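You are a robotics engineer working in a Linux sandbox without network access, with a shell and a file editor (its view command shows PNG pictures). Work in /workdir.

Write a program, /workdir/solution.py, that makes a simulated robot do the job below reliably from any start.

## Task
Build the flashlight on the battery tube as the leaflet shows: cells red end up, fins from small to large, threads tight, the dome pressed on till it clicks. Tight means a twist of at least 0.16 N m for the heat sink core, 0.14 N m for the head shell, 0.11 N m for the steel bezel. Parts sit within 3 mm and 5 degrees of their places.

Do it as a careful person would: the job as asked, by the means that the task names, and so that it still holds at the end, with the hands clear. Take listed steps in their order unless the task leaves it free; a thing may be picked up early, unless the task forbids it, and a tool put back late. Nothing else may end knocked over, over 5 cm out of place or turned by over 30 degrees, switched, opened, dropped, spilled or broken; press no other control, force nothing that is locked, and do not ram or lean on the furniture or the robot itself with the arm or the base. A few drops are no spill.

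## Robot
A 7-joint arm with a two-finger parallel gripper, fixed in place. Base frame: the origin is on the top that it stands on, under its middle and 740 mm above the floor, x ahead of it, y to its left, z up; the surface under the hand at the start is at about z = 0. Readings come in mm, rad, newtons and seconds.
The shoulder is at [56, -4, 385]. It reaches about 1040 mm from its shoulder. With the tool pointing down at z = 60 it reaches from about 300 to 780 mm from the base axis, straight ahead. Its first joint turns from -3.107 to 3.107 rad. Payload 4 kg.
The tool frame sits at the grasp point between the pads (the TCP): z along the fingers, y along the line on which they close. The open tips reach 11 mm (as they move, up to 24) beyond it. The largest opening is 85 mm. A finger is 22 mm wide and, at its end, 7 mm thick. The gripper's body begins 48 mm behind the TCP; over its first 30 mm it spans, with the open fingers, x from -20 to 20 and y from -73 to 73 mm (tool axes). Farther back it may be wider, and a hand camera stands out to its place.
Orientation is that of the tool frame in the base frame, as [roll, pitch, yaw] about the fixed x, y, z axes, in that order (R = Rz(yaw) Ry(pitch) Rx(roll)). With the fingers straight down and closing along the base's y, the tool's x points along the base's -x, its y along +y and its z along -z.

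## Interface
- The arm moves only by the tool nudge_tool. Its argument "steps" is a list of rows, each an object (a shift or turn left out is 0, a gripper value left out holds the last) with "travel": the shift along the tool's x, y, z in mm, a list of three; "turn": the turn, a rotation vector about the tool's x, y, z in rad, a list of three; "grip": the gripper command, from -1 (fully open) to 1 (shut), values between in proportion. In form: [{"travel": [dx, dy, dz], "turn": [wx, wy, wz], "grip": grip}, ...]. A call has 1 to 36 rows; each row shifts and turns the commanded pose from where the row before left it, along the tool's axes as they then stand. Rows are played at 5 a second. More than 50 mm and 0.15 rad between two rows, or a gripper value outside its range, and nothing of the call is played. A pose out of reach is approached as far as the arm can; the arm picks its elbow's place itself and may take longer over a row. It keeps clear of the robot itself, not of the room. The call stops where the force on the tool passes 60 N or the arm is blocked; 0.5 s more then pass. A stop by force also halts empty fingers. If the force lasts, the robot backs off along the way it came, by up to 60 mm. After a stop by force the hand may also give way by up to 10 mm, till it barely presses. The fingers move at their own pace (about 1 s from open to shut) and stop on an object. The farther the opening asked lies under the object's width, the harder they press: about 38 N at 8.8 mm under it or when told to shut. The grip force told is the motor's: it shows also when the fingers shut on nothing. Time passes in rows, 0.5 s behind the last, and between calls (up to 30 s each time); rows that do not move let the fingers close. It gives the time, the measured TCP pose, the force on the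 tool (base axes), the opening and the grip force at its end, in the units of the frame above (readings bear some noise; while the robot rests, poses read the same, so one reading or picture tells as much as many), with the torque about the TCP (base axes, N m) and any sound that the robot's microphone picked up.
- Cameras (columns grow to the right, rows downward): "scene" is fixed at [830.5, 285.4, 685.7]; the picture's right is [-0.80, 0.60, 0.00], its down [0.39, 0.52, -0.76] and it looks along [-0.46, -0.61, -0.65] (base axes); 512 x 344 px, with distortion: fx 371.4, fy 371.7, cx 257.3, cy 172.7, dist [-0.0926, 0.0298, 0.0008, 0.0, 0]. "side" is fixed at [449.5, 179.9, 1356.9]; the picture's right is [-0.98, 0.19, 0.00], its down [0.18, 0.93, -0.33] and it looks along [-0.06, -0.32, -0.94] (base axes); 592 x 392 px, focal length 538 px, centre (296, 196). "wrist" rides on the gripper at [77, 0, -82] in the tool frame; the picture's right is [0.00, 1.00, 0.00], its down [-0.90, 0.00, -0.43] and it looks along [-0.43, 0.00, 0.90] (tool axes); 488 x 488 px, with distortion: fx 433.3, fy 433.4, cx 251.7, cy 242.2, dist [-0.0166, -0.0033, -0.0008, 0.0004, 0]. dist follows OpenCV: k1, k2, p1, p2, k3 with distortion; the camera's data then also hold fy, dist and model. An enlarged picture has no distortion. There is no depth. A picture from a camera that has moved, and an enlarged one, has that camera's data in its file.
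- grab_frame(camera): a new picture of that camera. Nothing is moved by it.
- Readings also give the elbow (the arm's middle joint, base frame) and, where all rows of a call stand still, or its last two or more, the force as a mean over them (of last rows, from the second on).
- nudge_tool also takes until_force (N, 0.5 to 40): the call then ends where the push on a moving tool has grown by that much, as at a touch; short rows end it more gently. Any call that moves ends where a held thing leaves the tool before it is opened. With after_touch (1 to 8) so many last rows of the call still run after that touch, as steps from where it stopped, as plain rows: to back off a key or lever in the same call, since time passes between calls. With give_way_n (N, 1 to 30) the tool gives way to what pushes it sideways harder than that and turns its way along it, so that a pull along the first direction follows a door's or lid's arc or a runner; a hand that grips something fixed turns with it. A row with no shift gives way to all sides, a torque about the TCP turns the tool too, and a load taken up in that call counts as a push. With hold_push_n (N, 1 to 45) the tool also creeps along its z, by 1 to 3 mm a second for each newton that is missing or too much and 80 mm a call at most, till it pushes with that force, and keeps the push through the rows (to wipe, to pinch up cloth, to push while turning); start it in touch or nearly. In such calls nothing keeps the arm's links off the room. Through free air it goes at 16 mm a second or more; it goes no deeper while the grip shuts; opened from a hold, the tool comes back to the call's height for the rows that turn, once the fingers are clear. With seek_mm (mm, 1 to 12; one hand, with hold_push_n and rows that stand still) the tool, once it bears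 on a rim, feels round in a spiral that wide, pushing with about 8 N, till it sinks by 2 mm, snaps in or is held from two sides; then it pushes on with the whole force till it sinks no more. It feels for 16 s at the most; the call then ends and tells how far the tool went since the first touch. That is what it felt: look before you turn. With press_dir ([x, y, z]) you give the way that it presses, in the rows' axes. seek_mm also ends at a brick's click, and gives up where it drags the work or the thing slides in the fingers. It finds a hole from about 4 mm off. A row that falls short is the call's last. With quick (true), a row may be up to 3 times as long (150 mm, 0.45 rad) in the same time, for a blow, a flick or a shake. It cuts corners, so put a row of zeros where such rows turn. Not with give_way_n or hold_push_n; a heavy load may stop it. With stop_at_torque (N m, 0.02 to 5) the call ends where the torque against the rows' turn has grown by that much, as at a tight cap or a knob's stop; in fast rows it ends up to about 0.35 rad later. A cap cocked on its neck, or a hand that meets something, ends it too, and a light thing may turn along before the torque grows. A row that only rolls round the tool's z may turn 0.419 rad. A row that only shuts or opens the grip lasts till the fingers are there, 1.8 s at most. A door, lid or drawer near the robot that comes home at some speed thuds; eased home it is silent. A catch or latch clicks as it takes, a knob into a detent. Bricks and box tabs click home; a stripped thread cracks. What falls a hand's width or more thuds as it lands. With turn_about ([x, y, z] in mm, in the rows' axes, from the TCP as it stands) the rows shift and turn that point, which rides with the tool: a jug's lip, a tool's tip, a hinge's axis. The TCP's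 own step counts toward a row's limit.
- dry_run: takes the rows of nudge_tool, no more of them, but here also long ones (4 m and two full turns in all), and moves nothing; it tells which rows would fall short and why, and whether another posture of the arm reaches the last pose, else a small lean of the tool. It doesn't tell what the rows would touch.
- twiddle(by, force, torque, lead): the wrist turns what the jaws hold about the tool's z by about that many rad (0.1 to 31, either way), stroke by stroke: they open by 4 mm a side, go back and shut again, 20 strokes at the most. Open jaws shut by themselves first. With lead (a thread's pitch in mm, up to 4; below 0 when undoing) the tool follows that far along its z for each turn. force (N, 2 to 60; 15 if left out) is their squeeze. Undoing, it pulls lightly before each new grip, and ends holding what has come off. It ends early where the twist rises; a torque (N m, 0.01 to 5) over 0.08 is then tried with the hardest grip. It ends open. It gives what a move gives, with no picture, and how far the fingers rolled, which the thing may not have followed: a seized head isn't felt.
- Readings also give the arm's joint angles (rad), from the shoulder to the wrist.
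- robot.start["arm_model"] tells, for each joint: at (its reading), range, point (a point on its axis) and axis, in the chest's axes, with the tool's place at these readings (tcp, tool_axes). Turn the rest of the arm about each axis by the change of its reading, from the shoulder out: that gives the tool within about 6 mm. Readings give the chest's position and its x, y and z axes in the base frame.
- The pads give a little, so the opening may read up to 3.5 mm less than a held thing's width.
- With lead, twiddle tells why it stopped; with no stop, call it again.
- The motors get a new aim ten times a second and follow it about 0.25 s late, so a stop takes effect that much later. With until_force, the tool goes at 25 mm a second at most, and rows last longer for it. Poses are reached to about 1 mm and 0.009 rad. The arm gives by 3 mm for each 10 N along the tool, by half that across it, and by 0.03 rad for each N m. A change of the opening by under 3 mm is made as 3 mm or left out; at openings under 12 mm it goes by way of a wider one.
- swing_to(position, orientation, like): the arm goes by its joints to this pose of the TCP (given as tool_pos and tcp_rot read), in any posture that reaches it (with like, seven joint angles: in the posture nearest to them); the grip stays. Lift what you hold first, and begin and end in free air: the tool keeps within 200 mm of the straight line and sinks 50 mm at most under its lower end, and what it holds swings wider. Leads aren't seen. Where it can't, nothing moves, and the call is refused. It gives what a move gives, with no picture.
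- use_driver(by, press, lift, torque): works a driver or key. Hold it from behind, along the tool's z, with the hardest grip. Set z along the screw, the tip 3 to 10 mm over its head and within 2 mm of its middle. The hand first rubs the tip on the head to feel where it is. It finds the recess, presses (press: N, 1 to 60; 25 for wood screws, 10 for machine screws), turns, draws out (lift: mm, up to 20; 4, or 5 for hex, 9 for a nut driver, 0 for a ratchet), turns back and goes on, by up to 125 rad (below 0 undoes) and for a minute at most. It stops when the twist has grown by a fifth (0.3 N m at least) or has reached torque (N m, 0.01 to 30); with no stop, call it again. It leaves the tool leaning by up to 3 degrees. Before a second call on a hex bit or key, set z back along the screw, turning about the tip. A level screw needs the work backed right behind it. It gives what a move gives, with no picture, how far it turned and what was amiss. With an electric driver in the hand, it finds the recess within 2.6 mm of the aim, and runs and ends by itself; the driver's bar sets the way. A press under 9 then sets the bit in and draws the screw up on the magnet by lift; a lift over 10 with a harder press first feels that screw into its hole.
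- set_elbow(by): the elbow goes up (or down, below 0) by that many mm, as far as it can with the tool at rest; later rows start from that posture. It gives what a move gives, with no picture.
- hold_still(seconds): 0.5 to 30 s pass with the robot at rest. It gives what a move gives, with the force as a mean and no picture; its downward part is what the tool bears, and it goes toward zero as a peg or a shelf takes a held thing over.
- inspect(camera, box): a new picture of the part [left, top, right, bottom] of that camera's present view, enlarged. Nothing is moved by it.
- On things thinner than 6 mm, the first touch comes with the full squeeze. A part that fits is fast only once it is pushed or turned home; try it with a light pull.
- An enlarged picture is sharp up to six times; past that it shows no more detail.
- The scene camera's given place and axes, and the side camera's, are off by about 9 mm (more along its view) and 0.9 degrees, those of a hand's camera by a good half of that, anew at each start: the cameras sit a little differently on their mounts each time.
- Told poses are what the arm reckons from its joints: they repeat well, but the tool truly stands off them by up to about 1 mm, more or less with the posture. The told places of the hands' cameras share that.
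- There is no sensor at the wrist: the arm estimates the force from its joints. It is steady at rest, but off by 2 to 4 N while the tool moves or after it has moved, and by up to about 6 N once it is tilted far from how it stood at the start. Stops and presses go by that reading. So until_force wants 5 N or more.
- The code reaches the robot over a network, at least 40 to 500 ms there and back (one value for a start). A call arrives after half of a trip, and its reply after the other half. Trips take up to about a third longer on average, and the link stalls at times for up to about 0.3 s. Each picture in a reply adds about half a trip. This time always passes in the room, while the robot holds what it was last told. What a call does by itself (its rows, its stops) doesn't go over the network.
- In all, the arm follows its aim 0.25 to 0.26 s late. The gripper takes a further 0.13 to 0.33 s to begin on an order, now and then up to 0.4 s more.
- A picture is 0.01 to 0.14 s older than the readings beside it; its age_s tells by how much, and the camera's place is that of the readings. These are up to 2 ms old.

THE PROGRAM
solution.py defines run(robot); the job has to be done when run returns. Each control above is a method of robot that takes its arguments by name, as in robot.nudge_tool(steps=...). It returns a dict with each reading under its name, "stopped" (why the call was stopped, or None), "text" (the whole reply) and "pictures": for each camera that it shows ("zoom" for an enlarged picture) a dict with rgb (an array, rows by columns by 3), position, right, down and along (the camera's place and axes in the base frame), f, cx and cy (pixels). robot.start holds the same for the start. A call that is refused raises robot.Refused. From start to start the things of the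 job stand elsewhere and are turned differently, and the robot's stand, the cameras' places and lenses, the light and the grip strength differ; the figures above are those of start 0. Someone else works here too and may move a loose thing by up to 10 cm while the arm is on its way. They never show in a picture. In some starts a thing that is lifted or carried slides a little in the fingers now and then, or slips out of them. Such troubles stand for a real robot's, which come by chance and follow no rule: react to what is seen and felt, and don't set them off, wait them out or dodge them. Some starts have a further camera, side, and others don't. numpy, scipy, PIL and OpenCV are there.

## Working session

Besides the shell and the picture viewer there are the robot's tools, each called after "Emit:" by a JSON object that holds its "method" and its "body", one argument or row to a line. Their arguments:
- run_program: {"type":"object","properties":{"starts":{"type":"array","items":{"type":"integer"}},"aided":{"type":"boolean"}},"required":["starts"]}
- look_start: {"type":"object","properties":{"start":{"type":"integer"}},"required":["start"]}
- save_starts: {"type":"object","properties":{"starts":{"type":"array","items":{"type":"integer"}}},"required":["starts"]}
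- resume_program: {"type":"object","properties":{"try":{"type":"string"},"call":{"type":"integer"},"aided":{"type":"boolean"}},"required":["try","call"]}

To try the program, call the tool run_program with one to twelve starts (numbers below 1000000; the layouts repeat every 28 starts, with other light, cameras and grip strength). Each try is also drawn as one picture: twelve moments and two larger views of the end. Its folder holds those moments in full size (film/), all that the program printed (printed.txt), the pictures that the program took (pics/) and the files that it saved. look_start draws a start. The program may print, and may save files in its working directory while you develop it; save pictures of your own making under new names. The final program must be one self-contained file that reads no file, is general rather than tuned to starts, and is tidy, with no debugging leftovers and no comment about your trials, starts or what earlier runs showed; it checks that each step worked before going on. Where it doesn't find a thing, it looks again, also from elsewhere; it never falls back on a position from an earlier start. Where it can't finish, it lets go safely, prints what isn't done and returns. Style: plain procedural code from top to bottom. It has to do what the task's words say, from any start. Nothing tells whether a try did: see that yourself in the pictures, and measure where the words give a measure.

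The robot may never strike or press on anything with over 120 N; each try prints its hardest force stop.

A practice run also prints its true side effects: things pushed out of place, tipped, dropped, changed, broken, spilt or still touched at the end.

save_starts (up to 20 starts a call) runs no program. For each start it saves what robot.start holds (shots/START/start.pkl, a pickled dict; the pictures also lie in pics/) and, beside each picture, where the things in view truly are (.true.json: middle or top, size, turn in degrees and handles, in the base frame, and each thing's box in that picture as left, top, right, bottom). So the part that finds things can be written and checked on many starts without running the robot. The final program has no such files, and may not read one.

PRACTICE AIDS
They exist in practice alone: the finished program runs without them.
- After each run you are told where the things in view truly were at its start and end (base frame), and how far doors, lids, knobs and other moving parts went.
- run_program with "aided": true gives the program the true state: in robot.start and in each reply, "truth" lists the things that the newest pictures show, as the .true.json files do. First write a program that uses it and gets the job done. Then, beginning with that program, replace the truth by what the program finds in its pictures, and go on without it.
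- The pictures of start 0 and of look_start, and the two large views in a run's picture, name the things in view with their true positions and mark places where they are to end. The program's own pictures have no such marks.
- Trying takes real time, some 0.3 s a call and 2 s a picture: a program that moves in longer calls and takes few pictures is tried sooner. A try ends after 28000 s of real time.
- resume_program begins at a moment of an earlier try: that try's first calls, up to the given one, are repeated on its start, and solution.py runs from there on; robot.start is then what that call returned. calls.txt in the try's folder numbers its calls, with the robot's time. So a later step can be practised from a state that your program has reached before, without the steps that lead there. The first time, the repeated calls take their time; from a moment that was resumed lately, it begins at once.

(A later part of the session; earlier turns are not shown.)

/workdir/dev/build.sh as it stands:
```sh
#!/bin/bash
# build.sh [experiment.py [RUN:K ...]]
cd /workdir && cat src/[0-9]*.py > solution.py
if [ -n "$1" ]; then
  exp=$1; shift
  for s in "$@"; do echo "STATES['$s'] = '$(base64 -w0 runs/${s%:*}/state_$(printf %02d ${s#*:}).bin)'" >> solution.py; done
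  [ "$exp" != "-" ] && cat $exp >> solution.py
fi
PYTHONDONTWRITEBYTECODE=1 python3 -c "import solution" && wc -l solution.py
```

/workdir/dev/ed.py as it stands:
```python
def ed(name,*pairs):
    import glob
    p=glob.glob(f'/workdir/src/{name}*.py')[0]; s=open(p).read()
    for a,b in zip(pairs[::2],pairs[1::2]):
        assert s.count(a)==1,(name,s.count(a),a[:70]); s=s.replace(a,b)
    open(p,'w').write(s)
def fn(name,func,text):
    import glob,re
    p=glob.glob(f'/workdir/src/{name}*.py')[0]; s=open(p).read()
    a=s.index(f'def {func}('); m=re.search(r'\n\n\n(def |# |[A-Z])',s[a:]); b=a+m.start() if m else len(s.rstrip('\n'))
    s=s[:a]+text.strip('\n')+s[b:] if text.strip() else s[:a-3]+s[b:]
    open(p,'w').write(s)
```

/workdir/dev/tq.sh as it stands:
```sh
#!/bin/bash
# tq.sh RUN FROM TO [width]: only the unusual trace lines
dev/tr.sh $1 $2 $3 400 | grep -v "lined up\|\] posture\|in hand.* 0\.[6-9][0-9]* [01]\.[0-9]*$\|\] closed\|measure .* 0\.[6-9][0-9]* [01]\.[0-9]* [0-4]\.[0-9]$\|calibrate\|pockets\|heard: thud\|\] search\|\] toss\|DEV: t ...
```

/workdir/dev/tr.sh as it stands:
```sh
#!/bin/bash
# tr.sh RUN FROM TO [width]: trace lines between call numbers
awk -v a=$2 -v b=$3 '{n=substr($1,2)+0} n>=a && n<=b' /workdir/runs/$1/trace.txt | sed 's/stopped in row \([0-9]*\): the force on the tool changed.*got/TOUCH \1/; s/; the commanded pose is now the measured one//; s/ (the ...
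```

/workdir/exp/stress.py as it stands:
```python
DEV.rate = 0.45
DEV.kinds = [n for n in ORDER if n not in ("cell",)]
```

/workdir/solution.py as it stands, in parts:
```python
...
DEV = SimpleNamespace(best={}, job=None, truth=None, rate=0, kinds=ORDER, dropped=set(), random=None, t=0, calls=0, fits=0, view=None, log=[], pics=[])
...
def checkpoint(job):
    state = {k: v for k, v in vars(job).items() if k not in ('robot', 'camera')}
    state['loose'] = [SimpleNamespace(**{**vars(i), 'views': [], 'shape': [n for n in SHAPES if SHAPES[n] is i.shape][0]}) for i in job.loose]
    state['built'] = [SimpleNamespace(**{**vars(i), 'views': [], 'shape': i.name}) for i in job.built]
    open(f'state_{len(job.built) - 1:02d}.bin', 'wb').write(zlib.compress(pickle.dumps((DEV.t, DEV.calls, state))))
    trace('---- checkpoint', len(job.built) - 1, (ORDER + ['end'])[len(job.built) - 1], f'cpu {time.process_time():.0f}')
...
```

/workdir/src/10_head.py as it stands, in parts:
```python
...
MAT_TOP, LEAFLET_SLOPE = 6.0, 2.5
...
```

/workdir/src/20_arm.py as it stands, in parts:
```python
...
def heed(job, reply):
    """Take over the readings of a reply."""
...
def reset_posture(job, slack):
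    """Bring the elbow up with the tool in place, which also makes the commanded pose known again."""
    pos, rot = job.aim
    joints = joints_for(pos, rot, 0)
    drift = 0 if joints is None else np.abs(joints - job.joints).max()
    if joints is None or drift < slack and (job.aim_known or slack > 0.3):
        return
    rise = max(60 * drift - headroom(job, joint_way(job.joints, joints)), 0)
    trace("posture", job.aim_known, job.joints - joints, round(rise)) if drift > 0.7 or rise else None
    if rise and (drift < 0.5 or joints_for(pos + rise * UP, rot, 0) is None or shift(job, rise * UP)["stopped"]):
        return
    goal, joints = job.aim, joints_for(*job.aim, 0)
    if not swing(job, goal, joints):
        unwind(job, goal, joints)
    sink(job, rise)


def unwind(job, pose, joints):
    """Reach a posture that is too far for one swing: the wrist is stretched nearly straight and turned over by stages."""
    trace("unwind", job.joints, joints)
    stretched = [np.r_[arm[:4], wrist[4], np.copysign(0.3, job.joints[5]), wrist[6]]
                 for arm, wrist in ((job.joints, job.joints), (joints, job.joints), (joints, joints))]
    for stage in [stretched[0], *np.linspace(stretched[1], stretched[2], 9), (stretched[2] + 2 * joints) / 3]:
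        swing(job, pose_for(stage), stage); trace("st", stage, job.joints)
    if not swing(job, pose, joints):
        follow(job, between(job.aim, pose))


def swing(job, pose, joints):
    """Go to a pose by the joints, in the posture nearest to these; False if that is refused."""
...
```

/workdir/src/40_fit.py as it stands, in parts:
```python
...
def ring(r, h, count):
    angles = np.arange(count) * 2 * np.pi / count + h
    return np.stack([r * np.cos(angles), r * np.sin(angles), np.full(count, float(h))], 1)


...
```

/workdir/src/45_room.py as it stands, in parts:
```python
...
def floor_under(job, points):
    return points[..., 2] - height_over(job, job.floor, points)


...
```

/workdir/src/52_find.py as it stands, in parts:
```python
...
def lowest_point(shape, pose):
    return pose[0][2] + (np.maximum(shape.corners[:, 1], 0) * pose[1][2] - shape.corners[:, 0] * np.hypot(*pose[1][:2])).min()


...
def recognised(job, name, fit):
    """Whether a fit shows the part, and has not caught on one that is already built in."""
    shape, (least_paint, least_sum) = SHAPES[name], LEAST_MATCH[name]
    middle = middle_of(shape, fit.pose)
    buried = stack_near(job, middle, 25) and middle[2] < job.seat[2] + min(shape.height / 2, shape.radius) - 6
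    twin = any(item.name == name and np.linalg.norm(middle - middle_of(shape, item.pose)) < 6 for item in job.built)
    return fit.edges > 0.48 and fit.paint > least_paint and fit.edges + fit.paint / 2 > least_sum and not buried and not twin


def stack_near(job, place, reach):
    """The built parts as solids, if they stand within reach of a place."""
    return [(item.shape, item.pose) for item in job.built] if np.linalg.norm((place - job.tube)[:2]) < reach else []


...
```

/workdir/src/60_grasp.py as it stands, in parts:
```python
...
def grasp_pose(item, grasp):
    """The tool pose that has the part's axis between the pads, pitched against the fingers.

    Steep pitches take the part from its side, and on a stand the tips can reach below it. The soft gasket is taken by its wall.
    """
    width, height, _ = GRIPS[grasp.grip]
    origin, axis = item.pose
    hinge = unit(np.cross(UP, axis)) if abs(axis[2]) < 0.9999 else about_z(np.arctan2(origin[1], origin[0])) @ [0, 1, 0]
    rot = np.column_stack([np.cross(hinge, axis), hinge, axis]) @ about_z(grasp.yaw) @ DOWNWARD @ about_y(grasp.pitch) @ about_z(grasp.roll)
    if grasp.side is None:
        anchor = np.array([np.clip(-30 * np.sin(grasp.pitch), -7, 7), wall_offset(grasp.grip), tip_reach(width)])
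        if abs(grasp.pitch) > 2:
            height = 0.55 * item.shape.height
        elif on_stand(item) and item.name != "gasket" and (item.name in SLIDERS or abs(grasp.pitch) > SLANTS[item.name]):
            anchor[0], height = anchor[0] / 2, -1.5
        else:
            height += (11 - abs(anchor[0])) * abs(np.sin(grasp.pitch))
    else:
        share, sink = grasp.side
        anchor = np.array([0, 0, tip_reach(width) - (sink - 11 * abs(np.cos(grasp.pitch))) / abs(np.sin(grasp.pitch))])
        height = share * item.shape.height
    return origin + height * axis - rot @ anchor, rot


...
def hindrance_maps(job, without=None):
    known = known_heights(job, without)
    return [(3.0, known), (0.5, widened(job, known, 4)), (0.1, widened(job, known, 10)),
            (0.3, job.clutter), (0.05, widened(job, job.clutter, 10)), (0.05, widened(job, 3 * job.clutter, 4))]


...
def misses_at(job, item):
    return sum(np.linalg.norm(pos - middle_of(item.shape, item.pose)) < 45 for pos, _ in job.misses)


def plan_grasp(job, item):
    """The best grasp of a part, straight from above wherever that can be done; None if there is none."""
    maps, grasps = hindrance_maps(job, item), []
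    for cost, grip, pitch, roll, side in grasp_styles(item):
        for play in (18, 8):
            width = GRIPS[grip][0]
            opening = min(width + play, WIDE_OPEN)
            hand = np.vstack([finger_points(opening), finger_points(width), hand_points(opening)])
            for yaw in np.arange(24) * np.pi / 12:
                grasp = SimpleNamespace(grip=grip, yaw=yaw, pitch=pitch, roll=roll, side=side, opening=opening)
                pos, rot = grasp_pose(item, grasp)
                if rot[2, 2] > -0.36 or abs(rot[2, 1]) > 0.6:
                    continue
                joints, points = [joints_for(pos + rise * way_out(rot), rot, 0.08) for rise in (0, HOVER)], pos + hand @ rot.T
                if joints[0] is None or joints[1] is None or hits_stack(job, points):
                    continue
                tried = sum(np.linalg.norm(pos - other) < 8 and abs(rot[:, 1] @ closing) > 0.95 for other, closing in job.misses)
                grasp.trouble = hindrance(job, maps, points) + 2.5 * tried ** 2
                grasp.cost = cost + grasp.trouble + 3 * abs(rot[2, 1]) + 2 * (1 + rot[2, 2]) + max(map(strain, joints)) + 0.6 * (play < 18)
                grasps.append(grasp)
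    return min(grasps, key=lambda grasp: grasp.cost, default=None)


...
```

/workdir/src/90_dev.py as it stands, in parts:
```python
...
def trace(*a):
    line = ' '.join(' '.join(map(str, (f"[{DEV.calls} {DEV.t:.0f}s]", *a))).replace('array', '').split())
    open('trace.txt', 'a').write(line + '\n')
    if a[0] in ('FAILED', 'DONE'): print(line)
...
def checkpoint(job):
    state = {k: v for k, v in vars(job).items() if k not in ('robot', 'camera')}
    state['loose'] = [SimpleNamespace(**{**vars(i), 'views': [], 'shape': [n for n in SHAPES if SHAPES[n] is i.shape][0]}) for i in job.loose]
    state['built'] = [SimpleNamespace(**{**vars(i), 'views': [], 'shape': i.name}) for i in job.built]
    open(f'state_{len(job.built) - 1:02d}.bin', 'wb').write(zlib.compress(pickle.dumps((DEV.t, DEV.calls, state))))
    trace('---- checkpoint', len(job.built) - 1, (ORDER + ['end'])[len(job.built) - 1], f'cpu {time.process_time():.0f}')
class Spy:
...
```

Emit:
{"method": "resume_program", "body": {
  "try": "044_start52",
  "call": 440
}}

```text
start 52: the program ran to its end; ended at 859 s after 17 calls; force stops 0; side effects: th pill is still touched; picture: runs/051_start52/film.png
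truly, at the start (base frame, mm): yellow cell middle [408.0, -336.0, 33.0], turned 118.0 degrees; yellow cell middle [327.0, -346.0, 33.0], turned -129.0 degrees; yellow cell middle [284.0, -317.0, 33.0], turned -167.0 degrees; driver board middle [642.0, -154.0, 7.0], turned -173.0 degrees; dimmer ring middle [744.0, -406.0, 5.0], turned -71.0 degrees; spacer ring middle [653.0, -248.0, 17.0], turned 180.0 degrees; small copper fin middle [569.0, -329.0, 18.0], turned 180.0 degrees; spacer ring middle [653.0, -330.0, 17.0], turned 180.0 degrees; medium copper fin middle [568.0, -411.0, 18.0], turned 180.0 degrees; spacer ring middle [652.0, -412.0, 17.0], turned 180.0 degrees; large copper fin middle [569.0, -247.0, 18.0], turned 180.0 degrees; led pill middle [428.0, -166.0, 7.0], turned 29.0 degrees; centring ring middle [173.0, -260.0, 17.0], turned -162.0 degrees; reflector middle [298.0, -140.0, 16.0], turned -7.0 degrees; glow gasket middle [94.0, -287.0, 15.0], turned -162.0 degrees; domed lens middle [68.0, -209.0, 19.0], turned -162.0 degrees
truly, at the end (base frame, mm): dimmer ring middle [350.0, -273.0, 95.0], turned -90.0 degrees; small copper fin middle [350.0, -273.0, 109.0], turned 164.0 degrees; medium copper fin middle [350.0, -273.0, 122.0], turned -175.0 degrees; large copper fin middle [351.0, -273.0, 135.0], turned 158.0 degrees; led pill middle [519.0, -238.0, 122.0], turned -88.0 degrees; centring ring middle [173.0, -260.0, 17.0], turned -162.0 degrees; reflector middle [298.0, -140.0, 16.0], turned -7.0 degrees; glow gasket middle [94.0, -287.0, 15.0], turned -162.0 degrees; domed lens middle [68.0, -209.0, 19.0], turned -162.0 degrees; heat sink core middle [350.0, -273.0, 112.0], turned 176.0 degrees; head shell middle [67.0, -511.0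, 19.0], turned 171.0 degrees; steel bezel middle [144.0, -384.0, 21.0], turned 178.0 degrees; diffuser dome middle [7.0, -352.0, 22.0], turned -17.0 degrees; parts board middle [569.0, -329.0, 8.0], turned 180.0 degrees; battery tube middle [350.0, -273.0, 47.0], turned -179.0 degrees; three-cell stand middle [350.0, -398.0, 11.0], turned 180.0 degrees
[0 0s] at [ 517.4 -221.2 136.9] [ 0.58 1.12 0.9 1.9 -3.04 -0.33 -3.08] [ 0.01 0.91 0. 1.88 1.31 0.85 -0.94]
[0 0s] posture False [ 0.57 0.21 0.9 0.02 -4.35 -1.19 -2.14] 268
[2 826s] refused it found no way there; nothing moved
[2 826s] unwind [ 0.72 0.6 1.13 1.7 -2.85 -0.88 -2.82] [ 0.01 0.41 0. 1.68 0.9 1.19 -0.2 ]
[3 829s] st [ 0.72 0.6 1.13 1.7 -2.85 -0.3 -2.82] [ 0.74 0.56 1.15 1.73 -2.79 -0.31 -2.86]
[4 832s] st [ 0.01 0.41 0. 1.68 -2.85 -0.3 -2.82] [ 0.01 0.41 -0. 1.68 -2.84 -0.3 -2.82]
[5 835s] st [ 0.01 0.41 0. 1.68 -2.38 -0.3 -2.49] [ 0.01 0.41 0.01 1.68 -2.39 -0.3 -2.48]
[6 837s] st [ 0.01 0.41 0. 1.68 -1.91 -0.3 -2.16] [ 0.02 0.41 0.02 1.67 -1.92 -0.3 -2.16]
[7 840s] st [ 0.01 0.41 0. 1.68 -1.44 -0.3 -1.84] [ 0.01 0.41 0.01 1.68 -1.44 -0.3 -1.84]
[8 842s] st [ 0.01 0.41 0. 1.68 -0.97 -0.3 -1.51] [ 0.01 0.41 0. 1.68 -0.96 -0.29 -1.52]
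[9 844s] st [ 0.01 0.41 0. 1.68 -0.5 -0.3 -1.18] [ 0. 0.41 -0. 1.67 -0.49 -0.29 -1.19]
[10 846s] st [ 0.01 0.41 0. 1.68 -0.03 -0.3 -0.85] [-0.01 0.41 -0.02 1.68 -0.03 -0.31 -0.84]
[11 848s] st [ 0.01 0.41 0. 1.68 0.44 -0.3 -0.52] [-0.02 0.41 -0.03 1.68 0.41 -0.3 -0.49]
[12 851s] st [ 0.01 0.41 0. 1.68 0.9 -0.3 -0.2 ] [-0.04 0.41 -0.07 1.67 0.9 -0.28 -0.17]
[13 855s] st [ 0.01 0.41 0. 1.68 0.9 0.69 -0.2 ] [ 0.01 0.41 0.01 1.67 0.89 0.69 -0.18]
[15 859s] at [ 517.3 -220.6 137. ] [ 0.1 0.91 0.14 1.88 1.23 0.76 -0.89] [ 0.01 0.91 0. 1.88 1.31 0.86 -0.93]
```

```bash
cd /workdir; cat > dev/e1.py <<'E'
from ed import *
ed('20','''; trace("st", stage, job.joints)''','','''    if not swing(job, goal, joints):
        unwind(job, goal, joints)
''','''    swung = swing(job, goal, joints)
    if not swung and drift > 2:
        unwind(job, goal, joints)
    elif not swung:
        heed(job, job.robot.set_elbow(by=300))
''')
E
dev/py dev/e1.py; dev/build.sh exp/stress.py
```

```text
1938 solution.py
```

Emit:
{"method": "run_program", "body": {
  "starts": [56,70,35,44,48,40],
  "aided": true
}}

```text
start 56: the program ran to its end; ended at 3940 s after 1731 calls; force stops 0; side effects: th tube tipped; picture: runs/052_start56/film.png
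truly, at the start (base frame, mm): yellow cell middle [406.0, -414.0, 38.0], turned -177.0 degrees; yellow cell middle [358.0, -417.0, 38.0], turned -137.0 degrees; yellow cell middle [270.0, -89.0, 33.0], turned -133.0 degrees; driver board middle [635.0, -105.0, 7.0], turned 36.0 degrees; dimmer ring middle [444.0, -323.0, 9.0], turned -33.0 degrees; spacer ring middle [669.0, -257.0, 17.0], turned 179.0 degrees; small copper fin middle [584.0, -337.0, 18.0], turned 179.0 degrees; spacer ring middle [668.0, -339.0, 17.0], turned 179.0 degrees; medium copper fin middle [583.0, -419.0, 18.0], turned 179.0 degrees; spacer ring middle [667.0, -421.0, 17.0], turned 179.0 degrees; large copper fin middle [585.0, -255.0, 18.0], turned 179.0 degrees; led pill middle [367.0, -155.0, 7.0], turned 94.0 degrees; centring ring middle [219.0, -333.0, 17.0], turned -180.0 degrees; reflector middle [30.0, -422.0, 22.0], turned 156.0 degrees; glow gasket middle [135.0, -333.0, 15.0], turned -180.0 degrees; domed lens middle [135.0, -251.0, 19.0], turned -180.0 degrees
truly, at the end (base frame, mm): dimmer ring middle [468.0, -162.0, 27.0], turned -59.0 degrees; spacer ring middle [486.0, -152.0, 27.0], turned 121.0 degrees; small copper fin middle [480.0, -155.0, 27.0], turned 123.0 degrees; spacer ring middle [474.0, -159.0, 27.0], turned 122.0 degrees; medium copper fin middle [492.0, -149.0, 27.0], turned 119.0 degrees; spacer ring middle [497.0, -146.0, 28.0], turned 121.0 degrees; large copper fin middle [504.0, -143.0, 29.0], turned -61.0 degrees; heat sink core middle [482.0, -154.0, 28.0], turned -55.0 degrees; head shell middle [524.0, -131.0, 29.0], turned 128.0 degrees; steel bezel middle [546.0, -118.0, 29.0], turned -61.0 degrees; diffuser dome middle [139.0, -547.0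, 19.0], turned -39.0 degrees; parts board middle [584.0, -338.0, 8.0], turned 179.0 degrees; teal cell middle [846.0, -346.0, 38.0], turned 170.0 degrees; teal cell middle [846.0, -300.0, 38.0], turned 120.0 degrees; dust cap middle [793.0, -225.0, 12.0], turned -180.0 degrees; three-cell stand middle [358.0, -418.0, 11.0], turned -176.0 degrees
[1700 3939s] FAILED RuntimeError: the dome was not found

start 70: the program ran to its end; ended at 1907 s after 1021 calls; force stops 0; side effects: none; picture: runs/052_start70/film.png
truly, at the start (base frame, mm): yellow cell middle [433.0, -271.0, 33.0], turned 2.0 degrees; yellow cell middle [403.0, -330.0, 38.0], turned -143.0 degrees; yellow cell middle [348.0, -248.0, 33.0], turned 25.0 degrees; driver board middle [367.0, -89.0, 7.0], turned -137.0 degrees; dimmer ring middle [551.0, -258.0, 11.0], turned -172.0 degrees; spacer ring middle [706.0, -154.0, 17.0], turned -172.0 degrees; small copper fin middle [634.0, -246.0, 18.0], turned -172.0 degrees; spacer ring middle [717.0, -235.0, 17.0], turned -172.0 degrees; medium copper fin middle [645.0, -328.0, 18.0], turned -172.0 degrees; spacer ring middle [729.0, -316.0, 17.0], turned -172.0 degrees; large copper fin middle [622.0, -165.0, 18.0], turned -172.0 degrees; led pill middle [352.0, -11.0, 7.0], turned -2.0 degrees; centring ring middle [269.0, -233.0, 17.0], turned -180.0 degrees; reflector middle [-42.0, -231.0, 16.0], turned 125.0 degrees; glow gasket middle [185.0, -233.0, 15.0], turned -180.0 degrees; domed lens middle [185.0, -151.0, 19.0], turned -180.0 degrees
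truly, at the end (base frame, mm): 
[998 1907s] FAILED RuntimeError: the reflector could not be picked up

start 35: the program ran to its end; ended at 596 s after 342 calls; force stops 0; side effects: th core on the floor; picture: runs/052_start35/film.png
truly, at the start (base frame, mm): yellow cell middle [396.0, -355.0, 38.0], turned -174.0 degrees; yellow cell middle [348.0, -360.0, 38.0], turned -134.0 degrees; yellow cell middle [301.0, -365.0, 38.0], turned -94.0 degrees; driver board middle [641.0, -95.0, 7.0], turned -83.0 degrees; dimmer ring middle [563.0, -111.0, 5.0], turned 47.0 degrees; spacer ring middle [649.0, -201.0, 17.0], turned -180.0 degrees; small copper fin middle [565.0, -283.0, 18.0], turned -180.0 degrees; spacer ring middle [649.0, -283.0, 17.0], turned -180.0 degrees; medium copper fin middle [565.0, -365.0, 18.0], turned -180.0 degrees; spacer ring middle [649.0, -365.0, 17.0], turned -180.0 degrees; large copper fin middle [565.0, -201.0, 18.0], turned -180.0 degrees; led pill middle [300.0, -120.0, 7.0], turned -163.0 degrees; centring ring middle [219.0, -283.0, 17.0], turned -180.0 degrees; reflector middle [241.0, -214.0, 22.0], turned 153.0 degrees; glow gasket middle [135.0, -283.0, 15.0], turned -180.0 degrees; domed lens middle [135.0, -201.0, 19.0], turned -180.0 degrees
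truly, at the end (base frame, mm): driver board middle [350.0, -223.0, 88.0], turned -105.0 degrees; dimmer ring middle [563.0, -111.0, 5.0], turned 47.0 degrees; spacer ring middle [649.0, -201.0, 17.0], turned -180.0 degrees; small copper fin middle [565.0, -283.0, 18.0], turned -180.0 degrees; spacer ring middle [649.0, -283.0, 17.0], turned -180.0 degrees; medium copper fin middle [565.0, -365.0, 18.0], turned -180.0 degrees; spacer ring middle [649.0, -365.0, 17.0], turned -180.0 degrees; large copper fin middle [565.0, -201.0, 18.0], turned -180.0 degrees; led pill middle [300.0, -120.0, 7.0], turned -163.0 degrees; reflector middle [241.0, -214.0, 22.0], turned 153.0 degrees; glow gasket middle [135.0, -283.0, 15.0], turned -180.0 degrees; domed lens middle [135.0, -201.0, 19.0], turned -180.0 degrees; head shell middle [60.0, -483.0, 19.0], turned -102.0 degrees; steel bezel middle [202.0, -98.0, 15.0], turned 66.0 degrees; diffuser dome middle [-1.0, -368.0, 20.0], turned 147.0 degrees; parts board middle [565.0, -283.0, 8.0], turned -180.0 degrees
[339 596s] FAILED RuntimeError: the core was not found

start 44: the program ran to its end; ended at 2316 s after 1039 calls; force stops 0; side effects: none; picture: runs/052_start44/film.png
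truly, at the start (base frame, mm): yellow cell middle [436.0, -173.0, 33.0], turned -8.0 degrees; yellow cell middle [426.0, -360.0, 33.0], turned 101.0 degrees; yellow cell middle [344.0, -430.0, 38.0], turned -103.0 degrees; driver board middle [808.0, -156.0, 7.0], turned -119.0 degrees; dimmer ring middle [505.0, -227.0, 11.0], turned -102.0 degrees; spacer ring middle [699.0, -251.0, 17.0], turned -180.0 degrees; small copper fin middle [615.0, -333.0, 18.0], turned -180.0 degrees; spacer ring middle [699.0, -333.0, 17.0], turned -180.0 degrees; medium copper fin middle [615.0, -415.0, 18.0], turned -180.0 degrees; spacer ring middle [699.0, -415.0, 17.0], turned -180.0 degrees; large copper fin middle [615.0, -251.0, 18.0], turned -180.0 degrees; led pill middle [-33.0, -341.0, 11.0], turned -149.0 degrees; reflector middle [225.0, -216.0, 22.0], turned -161.0 degrees; glow gasket middle [129.0, -277.0, 15.0], turned 163.0 degrees; domed lens middle [153.0, -199.0, 19.0], turned 163.0 degrees; heat sink core middle [531.0, -415.0, 42.0], turned -180.0 degrees
truly, at the end (base frame, mm): dimmer ring middle [401.0, -273.0, 95.0], turned -108.0 degrees; small copper fin middle [400.0, -273.0, 109.0], turned 179.0 degrees; medium copper fin middle [400.0, -272.0, 122.0], turned 149.0 degrees; large copper fin middle [400.0, -272.0, 135.0], turned 159.0 degrees; reflector middle [400.0, -272.0, 170.0], turned -138.0 degrees; domed lens middle [400.0, -273.0, 193.0], turned 173.0 degrees; heat sink core middle [400.0, -273.0, 112.0], turned -109.0 degrees; head shell middle [400.0, -273.0, 159.0], turned -68.0 degrees; steel bezel middle [400.0, -273.0, 185.0], turned 35.0 degrees; diffuser dome middle [400.0, -273.0, 211.0], turned -171.0 degrees; battery tube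 middle [400.0, -273.0, 47.0], turned -179.0 degrees; three-cell stand middle [392.0, -437.0, 11.0], turned 174.0 degrees; flashlight leaflet middle [419.0, -577.0, 133.0], turned 178.0 degrees; parts board middle [615.0, -333.0, 8.0], turned -180.0 degrees; parts board middle [129.0, -277.0, 8.0], turned 163.0 degrees
[1006 2316s] DONE

start 48: the program ran to its end; ended at 1667 s after 982 calls; force stops 0; side effects: none; picture: runs/052_start48/film.png
truly, at the start (base frame, mm): yellow cell middle [357.0, -362.0, 33.0], turned 98.0 degrees; yellow cell middle [281.0, -346.0, 33.0], turned 8.0 degrees; yellow cell middle [231.0, -331.0, 9.0], turned 8.0 degrees; driver board middle [357.0, -63.0, 7.0], turned 28.0 degrees; dimmer ring middle [290.0, -166.0, 5.0], turned 14.0 degrees; spacer ring middle [599.0, -251.0, 17.0], turned -180.0 degrees; small copper fin middle [515.0, -333.0, 18.0], turned -180.0 degrees; spacer ring middle [599.0, -333.0, 17.0], turned -180.0 degrees; medium copper fin middle [515.0, -415.0, 18.0], turned -180.0 degrees; spacer ring middle [599.0, -415.0, 17.0], turned -180.0 degrees; large copper fin middle [515.0, -251.0, 18.0], turned -180.0 degrees; led pill middle [0.0, -452.0, 13.0], turned -151.0 degrees; centring ring middle [169.0, -333.0, 17.0], turned -180.0 degrees; reflector middle [77.0, -156.0, 16.0], turned 23.0 degrees; glow gasket middle [85.0, -333.0, 15.0], turned -180.0 degrees; domed lens middle [85.0, -251.0, 19.0], turned -180.0 degrees
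truly, at the end (base frame, mm): 
[961 1667s] FAILED RuntimeError: the centring ring was not found

start 40: the program ran to its end; ended at 2032 s after 1105 calls; force stops 0; side effects: none; picture: runs/052_start40/film.png
truly, at the start (base frame, mm): yellow cell middle [249.0, 489.0, 33.0], turned -29.0 degrees; yellow cell middle [526.0, 467.0, 33.0], turned -114.0 degrees; yellow cell middle [588.0, 348.0, 33.0], turned -5.0 degrees; driver board middle [155.0, 346.0, 7.0], turned -165.0 degrees; dimmer ring middle [137.0, 435.0, 5.0], turned -155.0 degrees; spacer ring middle [251.0, 251.0, 17.0], turned 0.0 degrees; small copper fin middle [335.0, 333.0, 18.0], turned 0.0 degrees; spacer ring middle [251.0, 333.0, 17.0], turned 0.0 degrees; medium copper fin middle [335.0, 415.0, 18.0], turned 0.0 degrees; spacer ring middle [251.0, 415.0, 17.0], turned 0.0 degrees; large copper fin middle [335.0, 251.0, 18.0], turned 0.0 degrees; led pill middle [421.0, 168.0, 7.0], turned -14.0 degrees; centring ring middle [681.0, 333.0, 17.0], turned 0.0 degrees; reflector middle [612.0, 67.0, 16.0], turned 179.0 degrees; glow gasket middle [765.0, 333.0, 15.0], turned 0.0 degrees; domed lens middle [765.0, 251.0, 19.0], turned 0.0 degrees
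truly, at the end (base frame, mm): dimmer ring middle [550.0, 273.0, 95.0], turned 169.0 degrees; small copper fin middle [550.0, 273.0, 109.0], turned -16.0 degrees; medium copper fin middle [550.0, 273.0, 122.0], turned -22.0 degrees; large copper fin middle [550.0, 273.0, 135.0], turned 74.0 degrees; reflector middle [550.0, 273.0, 170.0], turned -81.0 degrees; domed lens middle [549.0, 272.0, 193.0], turned -23.0 degrees; heat sink core middle [550.0, 273.0, 112.0], turned -107.0 degrees; head shell middle [550.0, 273.0, 159.0], turned -101.0 degrees; steel bezel middle [550.0, 273.0, 185.0], turned 120.0 degrees; diffuser dome middle [550.0, 273.0, 211.0], turned 69.0 degrees; battery tube middle [550.0, 273.0, 47.0], turned 0.0 degrees; three-cell stand middle [556.0, 400.0, 11.0], turned 1.0 degrees; parts board middle [765.0, 333.0, 8.0], turned 0.0 degrees; flashlight leaflet middle [550.0, 597.0, 133.0], turned 0.0 degrees; parts board middle [331.0, 341.0, 8.0], turned 2.0 degrees
[1071 2032s] DONE
```

```bash
cd /workdir; grep -n "checkpoint" runs/052_start56/trace.txt | tr '\n' ' ' | sed 's/[0-9]*:\[//g; s/---- checkpoint//g; s/cpu [0-9]*/;/g' | cut -c1-900; echo; c=$(grep "checkpoint 18" runs/052_start56/trace.txt | sed 's/^\[\([0-9]*\).*/\1/'); dev/tq.sh 052_start56 $c 1500 190 | head -70
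```

```text
80 154s]  0 cell ; 105 199s]  1 cell ; 125 240s]  2 cell ; 144 274s]  3 board ; 205 396s]  4 core ; 252 576s]  5 dimmer ; 320 715s]  6 spacer ; 341 752s]  7 small fin ; 359 788s]  8 spacer ; 381 827s]  9 medium fin ; 422 909s]  10 spacer ; 441 944s]  11 large fin ; 494 1054s]  12 pill ; 514 1088s]  13 centring ring ; 532 1120s]  14 shell ; 605 1369s]  15 reflector ; 697 1566s]  16 gasket ; 758 1683s]  17 lens ; 775 1714s]  18 bezel ; 826 1906s]  19 dome ; 

775 seat lens [-0.17 -0.44 2.12] [0.01 -0.01 1 ] 0.86 0.94
775 ---- checkpoint 18 bezel cpu 88
780 grasp bezel ([50.72, -250.56, 6 ], [0., 0., 1]) [2.42 2.88 -0.12 77.2 ] None
787 TRUTH bezel from [51 -250 176] []
799 examine bezel 0.52 [92 -274 23] -> [92 -273 21] [0 0 1] 0.81 0.84
805 grasp bezel ([92.58, -272.83, 6 ], [0., 0., 1]) [0.08 2.09 0 77.2 ] None
826 seat bezel [0.02 0.38 0.26] [-0 0 1] 0.77 1.0
826 ---- checkpoint 19 dome cpu 94
836 grasp dome ([-47.49, -454.22, 0 ], [0., 0., 1]) [0.01 2.88 0 66 ] None
844 TRUTH dome from [191 -417 187] []
847 seat dome [0.08 2.43 0.61] [0.01 -0.05 1 ] 0.22 0.47
853 seat dome [1.6 11.04 4.28] [-0.03 -0.08 1 ] 0.63 0.41
860 seat dome [2.42 1.37 -11.27] [-0.13 -0.26 0.96] 0.64 0.49
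873 examine dome 0.52 [331 -374 22] -> [331 -372 18] [-0.16 0.04 -0.99] 0.63 0.78
879 grasp dome ([334.25, -373.68, 31.98], [-0.13, 0.08, -0.99]) [19.29 0 -1.95 66 ] (0.6, np.float64(6.120672527575032))
881 missed TOUCH 8 [-0.87 -0.69 18.94]
888 grasp dome ([334.45, -372.59, 31.3 ], [-0.13, 0.08, -0.99]) [20.21 5.5 -1.95 66 ] (0.45, np.float64(6.120672527575032))
890 missed TOUCH 8 [1.32 -2.59 17.18]
898 grasp dome ([334.46, -373.68, 32.14], [-0.14, 0.07, -0.99]) [22.26 6.02 -1.95 56 ] (0.45, 14.5)
900 missed TOUCH 8 [0.16 -1.23 19.06]
911 dragged dome [-31.82 31.82 0 ] [-31.58 31.63 -19.97]
925 examine dome 0.5 [134 -333 20] -> [135 -333 6] [0.13 0.05 0.99] 0.72 0.82
936 grasp dome ([132.79, -331.91, -10.53], [0.11, -0.05, 0.99]) [29.47 3.67 1.01 66 ] (0.8, np.float64(7.829111906565254))
941 missed None [-2.61 -2.46 3.95]
953 grasp dome ([133.95, -331.97, -10.7 ], [0.07, -0.05, 1 ]) [34.97 3.14 1.01 66 ] (0.8, np.float64(7.829111906565254))
961 TRUTH dome from [276 -163 135] [('yellow cell', [369.0, -221.0, 30.0], 94), ('yellow cell', [352.0, -212.0, 37.0], 94), ('yellow cell', [367.0, -219.0, 50.0], 94), ('driver board', [382.
961 ! nudge_tool stopped in row 10: the held thing left the tool [] [8.9, -0.3, 1.9]
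963 TRUTH dome from [261 -74 156] [('yellow cell', [374.0, -225.0, 27.0], 94), ('yellow cell', [364.0, -217.0, 43.0], 94), ('yellow cell', [382.0, -227.0, 46.0], 94), ('driver board', [393.0
963 ! nudge_tool stopped in row 8: the held thing left the tool [] [0.4, 1.7, 0.8]
973 examine dome 0.3 [243 -106 34] -> [245 -114 60] [0.76 0.13 0.64] 0.57 0.85
981 measure dome 0.37 0.48 18.8
981 measure dome 0.31 0.68 12.9
993 examine dome 0.3 [240 -107 16] -> [242 -113 55] [-0.14 -0.13 -0.98] 0.61 0.77
999 measure dome 0.18 0.17 8.8
999 measure dome 0.27 0.28 5.6
1004 refused it found no way there; nothing moved
1014 examine dome 0.49 [253 -109 20] -> [250 -111 28] [-0.55 0.43 0.72] 0.63 0.87
1026 measure dome 0.71 0.9 11.1
1026 measure dome 0.73 0.92 11.7
1040 examine dome 0.26 [240 -199 16] -> [239 -188 38] [0.02 0.9 0.45] 0.33 0.57
1044 examine dome 0.23 [242 -198 33] -> [238 -189 36] [-0.03 0.89 0.45] 0.3 0.59
1057 examine dome 0.22 [310 -287 23] -> [332 -280 31] [-0.82 -0.37 0.43] 0.46 0.94
1061 examine dome 0.19 [317 -301 25] -> [318 -295 30] [0.98 -0.05 -0.21] 0.23 0.84
1099 examine dome 0.55 [338 -367 23] -> [338 -367 23] [0.01 0.01 1 ] 0.85 0.77
1107 grasp dome ([338.1, -367.21, 5.77], [-0.01, 0.01, 1 ]) [0.7 1.05 -0.12 66 ] None
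1121 seat dome [1.01 -0.36 -1.31] [-0.03 0.01 1 ] 0.1 0.01
1127 seat dome [1.32 0.74 3.03] [0.03 -0.32 0.95] 0.17 0.33
1134 seat dome [-6.3 11.74 2.54] [0.19 -0.38 0.9 ] 0.18 0.05
1145 examine dome 0.49 [246 -474 21] -> [246 -473 18] [-0.16 -0.02 -0.99] 0.67 0.83
1152 tight way 68 [-0.05 -1.35 230.24]
1159 grasp dome ([247.4, -472.05, 33.5 ], [-0.04, -0.04, -1 ]) [19.1 1.57 -2.18 66 ] (0.45, np.float64(8.309340799861507))
1171 tight way 36 [6.45 1.83 13.93]
1176 in hand dome [-0.94 -0.11 0.05] [-0.82 0 0.57] 0.03 0.52
1176 in hand dome [1.92 -0.42 6.74] [-0.81 0.01 0.58] 0.11 0.72
1176 in hand dome [-16.61 2.78 -4.7 ] [-0.56 -0.05 0.83] 0.24 0.45
1178 stood dome ([383.54, -96.29, 42.99], [-0.94, 0.25, 0.22]) [368.17 -92.07 0 ]
1186 measure dome 0.31 0.62 10.5
1186 measure dome 0.65 0.78 18.9
1198 examine dome 0.56 [407 -87 19] -> [405 -87 15] [-0.33 -0.03 -0.94] 0.71 0.92
1204 grasp dome ([410.19, -86.88, 32.46], [-0.33, -0.02, -0.94]) [18.37 6.02 -2.36 66 ] (0.6, np.float64(9.778174593052022))
1214 tight way 37 [-3.01 -0.68 16.89]
1229 examine dome 0.61 [553 -108 24] -> [552 -108 15] [0.13 -0.02 -0.99] 0.64 0.85
1238 grasp dome ([550.46, -107.55, 31.55], [0.13, -0.05, -0.99]) [15.25 5.24 -1.95 66 ] (0.45, np.float64(6.120672527575032))
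1251 in hand dome [-1.39 -0.97 0.11] [-0.92 0 0.39] 0.45 0.31
1251 in hand dome [-0.32 -0.95 -0.74] [-0.91 0.04 0.42] 0.47 0.34
1251 in hand dome [0.18 0.91 -4.32] [-0.85 -0.01 0.53] 0.51 0.29
1253 stood dome ([503.64, -95.58, 20.94], [-0.9, 0.2, 0.39]) [488.17 -92.31 0 ]
1261 measure dome 0.1 0.0 5.4
1261 measure dome 0.1 0.0 6.1
1273 examine dome 0.61 [464 -89 20] -> [464 -90 17] [-0.14 -0.04 -0.99] 0.68 0.84
```

```bash
cd /workdir; c=$(grep "checkpoint 15" runs/052_start70/trace.txt | sed 's/^\[\([0-9]*\).*/\1/'); dev/tq.sh 052_start70 $c 1500 190 | head -30; echo; c=$(grep "checkpoint 13" runs/052_start48/trace.txt | sed 's/^\[\([0-9]*\).*/\1/'); dev/tq.sh 052_start48 $c 1500 190 | head -24
```

```text
629 seat shell [-0.17 0.1 0.18] [0.01 0.01 1 ] 0.6 0.74
629 ---- checkpoint 15 reflector cpu 69
639 grasp reflector ([-41.53, -230.84, 0 ], [0., 0., 1]) [0.98 2.88 -0.12 65.8 ] None
646 TRUTH reflector from [-41 -231 111] []
660 examine reflector 0.3 [-43 -233 16] -> [-53 -232 16] [0.02 1 0.08] 0.19 0.19
664 examine reflector 0.25 [179 -226 22] -> [185 -237 29] [0.02 0.3 -0.95] 0.4 0.4
670 examine reflector 0.22 [-39 -192 17] -> [-40 -191 16] [0 0.01 -1 ] 0.73 0.73
679 grasp reflector ([-40.08, -191.38, 32.45], [0., 0., -1]) [25.38 2.62 2.88 65.8 ] None
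684 missed None [0.25 -0.24 -0.17]
690 grasp reflector ([-39.74, -191.42, 32.45], [-0, 0.01, -1 ]) [25.87 3.4 2.88 65.8 ] None
695 missed None [0.16 0 0.57]
702 grasp reflector ([-39.98, -191.28, 32.46], [0., 0., -1]) [26.68 2.09 2.62 65.8 ] None
706 TRUTH None from None [('reflector', [-45.0, -186.0, 16.0], 180)]
706 ! nudge_tool stopped in row 1: the held thing left the tool [] [2.7, -1.0, 0.8]
707 missed None [0.2 0.12 0.37]
713 measure reflector 0.74 0.74 7.3
713 grasp reflector ([-45.15, -185.84, 32.69], [0., -0., -1]) [27.74 2.62 2.88 65.8 ] None
719 grasp reflector ([-45.17, -186.35, 32.63], [-0., 0., -1]) [25.88 3.67 2.88 65.8 ] None
724 missed None [0.04 -0.26 0.03]
731 grasp reflector ([-44.75, -186.16, 33.08], [-0., -0., -1]) [25.89 2.88 2.88 65.8 ] None
736 missed None [0.13 0.04 0.06]
742 grasp reflector ([-44.63, -185.9, 32.92], [-0., -0., -1]) [28.32 2.88 2.88 65.8 ] None
747 missed None [-0.29 -0.92 0.01]
754 grasp reflector ([-44.59, -186.21, 32.9 ], [-0.01, -0, -1 ]) [28.38 3.67 2.88 65.8 ] None
759 missed None [-0.57 -0.27 -0.07]
767 grasp reflector ([-43.37, -186.9, 34.22], [0.01, 0, -1 ]) [28.6 2.09 2.62 65.8 ] None
772 missed None [-0.08 0.12 -0.21]
779 grasp reflector ([-44.8, -186.07, 33.31], [-0., -0., -1]) [35.43 3.67 2.88 65.8 ] None
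784 missed None [-0.24 -0.42 0.04]
791 grasp reflector ([-44.49, -185.89, 33.1 ], [-0., -0., -1]) [35.75 2.88 2.88 65.8 ] None

698 seat pill [-0.06 -0.46 0.84] [0.01 -0.01 1 ] 0.83 0.98
698 ---- checkpoint 13 centring ring cpu 81
703 grasp centring ring ([169.1, -332.34, 14 ], [0., 0., 1]) [0.01 2.88 0 34 ] None
709 TRUTH centring ring from [169 -332 64] [('centring ring', [274.0, -289.0, 24.0], 116)]
712 seat centring ring [0.3 -0.07 -2.29] [-0.01 0 1 ] 0.06 1.0
717 seat centring ring [2.88 6.85 12.84] [0.24 0.11 0.96] 0.22 0.98
724 seat centring ring [-2.98 -1 6.92] [-0.05 0 1 ] 0.16 1.0
734 examine centring ring 0.26 [167 -335 8] -> [168 -334 8] [0.28 -0.02 0.96] 0.44 0.43
739 examine centring ring 1.0 [300 -273 160] -> [299 -273 153] [-0.02 0.11 0.99] 0.09 1.0
754 examine centring ring 0.19 [256 -313 11] -> [257 -312 12] [-0.04 -0.02 1 ] 0.38 0.89
787 examine centring ring 0.15 [342 -232 7] -> [343 -233 11] [0.07 0 1 ] 0.36 0.92
797 examine centring ring 0.11 [257 -233 5] -> [257 -234 9] [0.01 -0.01 1 ] 0.39 0.93
811 examine centring ring 0.15 [99 -254 17] -> [88 -260 7] [-0.09 -0.11 0.99] 0.24 0.88
815 examine centring ring 0.12 [24 -245 18] -> [27 -248 26] [0.82 0.19 0.53] 0.57 0.84
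826 measure centring ring 0.41 1.0 5.5
826 measure centring ring 0.0 0.0 4.4
839 examine centring ring 0.25 [171 -334 6] -> [168 -335 11] [-0.06 -0.09 0.99] 0.55 0.45
874 examine centring ring 0.17 [343 -312 7] -> [343 -312 10] [-0.03 -0.01 1 ] 0.39 0.89
884 examine centring ring 0.11 [344 -232 9] -> [343 -233 7] [0.17 -0.01 0.99] 0.36 0.89
898 examine centring ring 0.15 [97 -258 8] -> [88 -260 7] [-0.07 -0.25 0.97] 0.21 0.87
948 examine centring ring 0.3 [584 80 2] -> [583 94 3] [0.01 0.19 0.98] 0.05 0.0
954 examine centring ring 0.21 [306 68 2] -> [303 62 -1] [-0.12 -0 0.99] 0.06 0.0
961 examine centring ring 0.1 [960 -346 17] -> [947 -349 25] [-0.37 0.1 0.93] 0.25 0.76
961 FAILED RuntimeError: the centring ring was not found
```

```bash
cd /workdir; cat > dev/e1.py <<'E'
from ed import *
ed('52','''    buried = stack_near(job, middle, 25) and middle[2] < job.seat[2] + min(shape.height / 2, shape.radius) - 6
''','''    if stack_near(job, middle, 25):
        buried = middle[2] < job.seat[2] + min(shape.height / 2, shape.radius) - 6
    else:
        buried = lowest_point(shape, fit.pose) < min(floor_under(job, middle + ring(shape.radius + 8, 0, 16)).min(), MAT_TOP) - 7
''','''"""Whether a fit shows the part, and has not caught on one that is already built in."""''','''"""Whether a fit shows the part, and has not caught on a stand or on a part that is already built in."""''')
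ed('60','''        if abs(grasp.pitch) > 2:
            height = 0.55 * item.shape.height
''','''        drop, (radii, heights) = (11 - abs(anchor[0])) * abs(np.sin(grasp.pitch)), item.shape.corners.T
        if abs(grasp.pitch) > 2:
            height = min(heights[radii > item.shape.radius - 1.2].max() + 4, item.shape.height - 3) - drop
''','''            height += (11 - abs(anchor[0])) * abs(np.sin(grasp.pitch))''','''            height += drop''',
'''    maps, grasps = hindrance_maps(job, item), []
''','''    maps, misses, grasps = hindrance_maps(job, item), misses_at(job, item), []
''',
'''                grasp.cost = cost + grasp.trouble + 3 * abs(rot[2, 1]) + 2 * (1 + rot[2, 2]) + max(map(strain, joints)) + 0.6 * (play < 18)
''','''                lean = 3 * abs(rot[2, 1]) + (2 + 4 * misses + grasp.trouble) * (1 + rot[2, 2])
                grasp.cost = cost + grasp.trouble + lean + max(map(strain, joints)) + 0.6 * (play < 18)
''')
E
dev/py dev/e1.py; dev/build.sh; for s in 44 40; do echo == $s; dev/tq.sh 052_start$s 0 2000 170 | grep -v "checkpoint\| seat .* 0\.[6-9][0-9]* [01]\.[0-9]*$\|whisked\|DONE\|! nudge_tool None \[\]\| grasp .*None$\| seat .* 0\.[0-4][0-9]* [01]\.[0-9]*$\|examine .* 0\.[6-9][0-9]* [01]\.[0-9]*$" | sed 's/np.float64//' | cut -c1-140; done
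```

```text
1941 solution.py
== 44
59 refused it found no way there; nothing moved
86 stock [('cell', 0.19)] 20
144 seat cell [0.13 0.47 -0.78] [-0 -0 1] 0.58 0.45
155 TRUTH board from [616 -288 107] [('driver board', [544.0, -301.0, 13.0], 0)]
206 TRUTH core from [530 -413 56] [('heat sink core', [446.0, -398.0, 23.0], 100)]
236 grasp core ([413.14, -386.82, 30.04], [0.94, -0.29, -0.17]) [10.7 3.14 1.19 52 ] (0.6, 14.5)
238 missed TOUCH 10 [0.28 -0.6 11.66]
245 grasp core ([413.07, -386.47, 28.51], [0.94, -0.29, -0.17]) [10.91 2.88 1.19 52 ] (0.45, 14.5)
248 missed None [0.63 0.46 3.39]
255 grasp core ([413.01, -386.08, 27.73], [0.94, -0.29, -0.16]) [11.37 2.88 1.54 52 ] (0.6, (2.383894463727512))
267 in hand core [0.49 -0.06 -0.38] [1 0 -0.05] 0.5 0.35
267 in hand core [0.39 -0.07 -0.26] [1 -0 -0.05] 0.5 0.35
269 stood core ([478.9, -86.71, 3.31], [-0.03, -0.09, 1 ]) [477.85 -90.7 0 ]
327 TRUTH spacer from [699 -331 63] [('spacer ring', [491.0, -294.0, 9.0], 0)]
420 TRUTH medium fin from [615 -413 64] [('medium copper fin', [482.0, -340.0, 11.0], 16)]
423 seat medium fin [-0.09 -0.2 -8.17] [-0.03 0.02 1 ] 0.5 0.38
428 seat medium fin [0.12 0.63 -26.91] [0.01 -0.42 0.91] 0.56 0.0
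435 seat medium fin [1.56 -0.29 -3.55] [-0.19 0.04 0.98] 0.5 0.16
482 TRUTH spacer from [491 -292 55] [('spacer ring', [607.0, -289.0, 18.0], 27)]
569 TRUTH pill from [214 -378 123] [('led pill', [400.0, -272.0, 150.0], 0)]
632 TRUTH reflector from [225 -215 116] [('reflector', [400.0, -273.0, 170.0], 0)]
659 TRUTH gasket from [280 -306 165] [('glow gasket', [356.0, -225.0, 9.0], 169)]
732 TRUTH lens from [153 -197 155] [('domed lens', [366.0, -191.0, 5.0], 0)]
766 sought [-1.01 -0.23 2.29] 0.1904370860094673
785 TRUTH bezel from [73 -173 145] []
810 grasp bezel ([57.17, -276.13, 36.23], [0., 0., -1]) [17.66 4.45 -2.06 77.2 ] (0.45, (7.1641871906448005))
821 in hand bezel [-0.84 -0.13 -1.51] [-0.86 0 0.51] 0.5 0.27
821 in hand bezel [-0.81 -0.05 -1.46] [-0.86 0 0.51] 0.52 0.27
823 stood bezel ([477.46, -76.88, 28.08], [-0, -0.93, 0.36]) [477.85 -90.7 0 ]
831 measure bezel 0.02 0.0 3.3
831 measure bezel 0.03 0.0 8.3
849 grasp bezel ([472.64, -131.93, 30.06], [-0.01, -0.01, -1 ]) [15.05 5.24 -1.95 77.2 ] (0.45, (6.120672527575032))
863 stood bezel ([490.16, -87.33, 26.45], [-0.85, -0.23, 0.48]) [477.85 -90.7 0 ]
888 sought [1.7 0.18 4.83] -0.27418926954550216
906 TRUTH dome from [49 -336 56] []
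920 examine dome 0.47 [134 -281 30] -> [127 -277 5] [-0.14 0.07 -0.99] 0.58 0.83
928 dragged dome [45 0 0] [0.27 0.09 -5.28]
947 examine dome 0.35 [362 -239 29] -> [367 -250 34] [0.99 0.06 -0.16] 0.24 0.82
962 grasp dome ([324.51, -264.55, 24.78], [0.26, -0.96, -0 ]) [12.51 3.67 1.01 56 ] (0.6, (7.829111906565254))
974 stood dome ([507.56, -90.63, -1.06], [0., 0., 1]) [507.85 -90.65 0 ]
== 40
77 stock [] 20
147 TRUTH board from [155 346 50] [('driver board', [371.0, 370.0, 13.0], 180)]
169 grasp board ([370.72, 370.05, 19.93], [0, 0.03, -1 ]) [19.07 1.57 -2.18 59.2 ] (0.1, (8.309340799861507))
185 stood board ([327.89, 117.95, 20.45], [-0.85, 0.49, 0.2 ]) [321.57 121.83 0 ]
192 measure board 0.92 0.86 12.1
192 measure board 0.92 0.86 12.0
230 grasp core ([507.58, 109.52, 29.1 ], [0.59, 0.79, -0.18]) [6.27 3.14 1.36 52 ] (0.6, 14.5)
248 stood core ([471.73, 122.32, 0.13], [-0., 0., 1]) [471.57 121.69 0 ]
264 TRUTH core from [470 122 50] []
326 TRUTH dimmer from [137 434 80] [('dimmer ring', [290.0, 443.0, 11.0], 0)]
405 TRUTH spacer from [251 251 65] [('spacer ring', [468.0, 306.0, 7.0], 12)]
476 TRUTH None from None []
476 ! nudge_tool stopped in row 1: the held thing left the tool [] [1.0, -1.0, 1.3]
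477 missed None [1.8 1.53 2.12]
485 measure spacer 0.91 0.68 10.0
496 TRUTH None from None [('spacer ring', [476.0, 290.0, 6.0], 9)]
496 ! nudge_tool stopped in row 1: the held thing left the tool [] [0.8, 1.8, -0.6]
497 missed None [0.2 -0.5 0.24]
506 dragged spacer [-17.22 41.57 0 ] [-16.9 43.63 -6.92]
539 TRUTH spacer from [493 313 56] [('spacer ring', [480.0, 343.0, 3.0], 0), ('large copper fin', [333.0, 259.0, 18.0], 0)]
574 missed TOUCH 9 [0.81 0.9 15.69]
583 missed TOUCH 9 [0.41 1.14 15.59]
603 stood spacer ([471.12, 91.34, 0.06], [0., -0., 1]) [471.54 91.69 0 ]
633 measure large fin 0.85 1.0 7.5
643 TRUTH large fin from [550 273 290] [('large copper fin', [551.0, 269.0, 145.0], 28)]
651 not seated large fin True
717 tight way 49 [2.71 1.18 2.91]
724 TRUTH shell from [736 438 56] [('reflector', [606.0, 29.0, 16.0], 0)]
735 examine shell 0.3 [601 13 19] -> [605 27 13] [-0.08 -0.08 -0.99] 0.37 0.04
758 stood shell ([471.41, 92, 0.22], [0., -0., 1]) [471.54 91.69 0 ]
786 measure reflector 0.11 0.11 9.7
786 measure reflector 0.12 0.12 9.6
809 TRUTH reflector from [605 29 110] [('reflector', [526.0, 106.0, 16.0], 180)]
827 tight way -6 [0.4 -0.37 -0.16]
828 grasp reflector ([526.05, 105.6, 32.3 ], [-0., 0., -1]) [14.35 2.88 -1.95 65.8 ] (0.6, (6.120672527575032))
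833 no way -154 [481.62 97.51 58.97]
837 refused it found no way there; nothing moved
843 in hand reflector [0.52 0.23 0.36] [-0.93 -0 0.36] 0.17 0.17
845 stood reflector ([367.09, 96.15, 23.45], [-0.96, -0.27, 0.05]) [351.54 91.81 0 ]
852 measure reflector 0.87 0.87 6.7
898 TRUTH gasket from [472 91 175] []
944 missed None [1.88 -0.1 5.48]
1000 TRUTH dome from [674 192 156] []
1023 grasp dome ([586.71, 109.01, 33.19], [-0, -0.04, -1 ]) [15.96 1.31 -1.95 66 ] (0.45, (6.120672527575032))
1036 stood dome ([486.17, 95.84, 20.44], [-0.88, -0.24, 0.41]) [471.54 91.69 0 ]
1044 measure dome 0.89 0.71 5.3
```

```bash
cd /workdir; cat > dev/final.sh <<'E'
#!/bin/bash
cd /workdir && cat src/[0-8]*.py | grep -v '^ *trace(\|^ *checkpoint(job)' | sed 's/Refused as refusal:/Refused:/' > solution.py
PYTHONDONTWRITEBYTECODE=1 python3 -c "import solution" && wc -l solution.py && grep -n "trace\|DEV\|checkpoint" solution.py
E
chmod +x dev/final.sh; dev/final.sh; awk 'length>120{c++} length>130{d++} END{print c,d}' solution.py; python3 -m pyflakes solution.py 2>&1 | head; grep -n '.\{121,\}' src/[0-8]*.py | grep -v "trace(" | cut -c1-12,14-60 | wc -l
```

```text
1809 solution.py
73 27
python3.13: No module named pyflakes
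73
```

```bash
cd /workdir; dev/build.sh
```

```text
1941 solution.py
```

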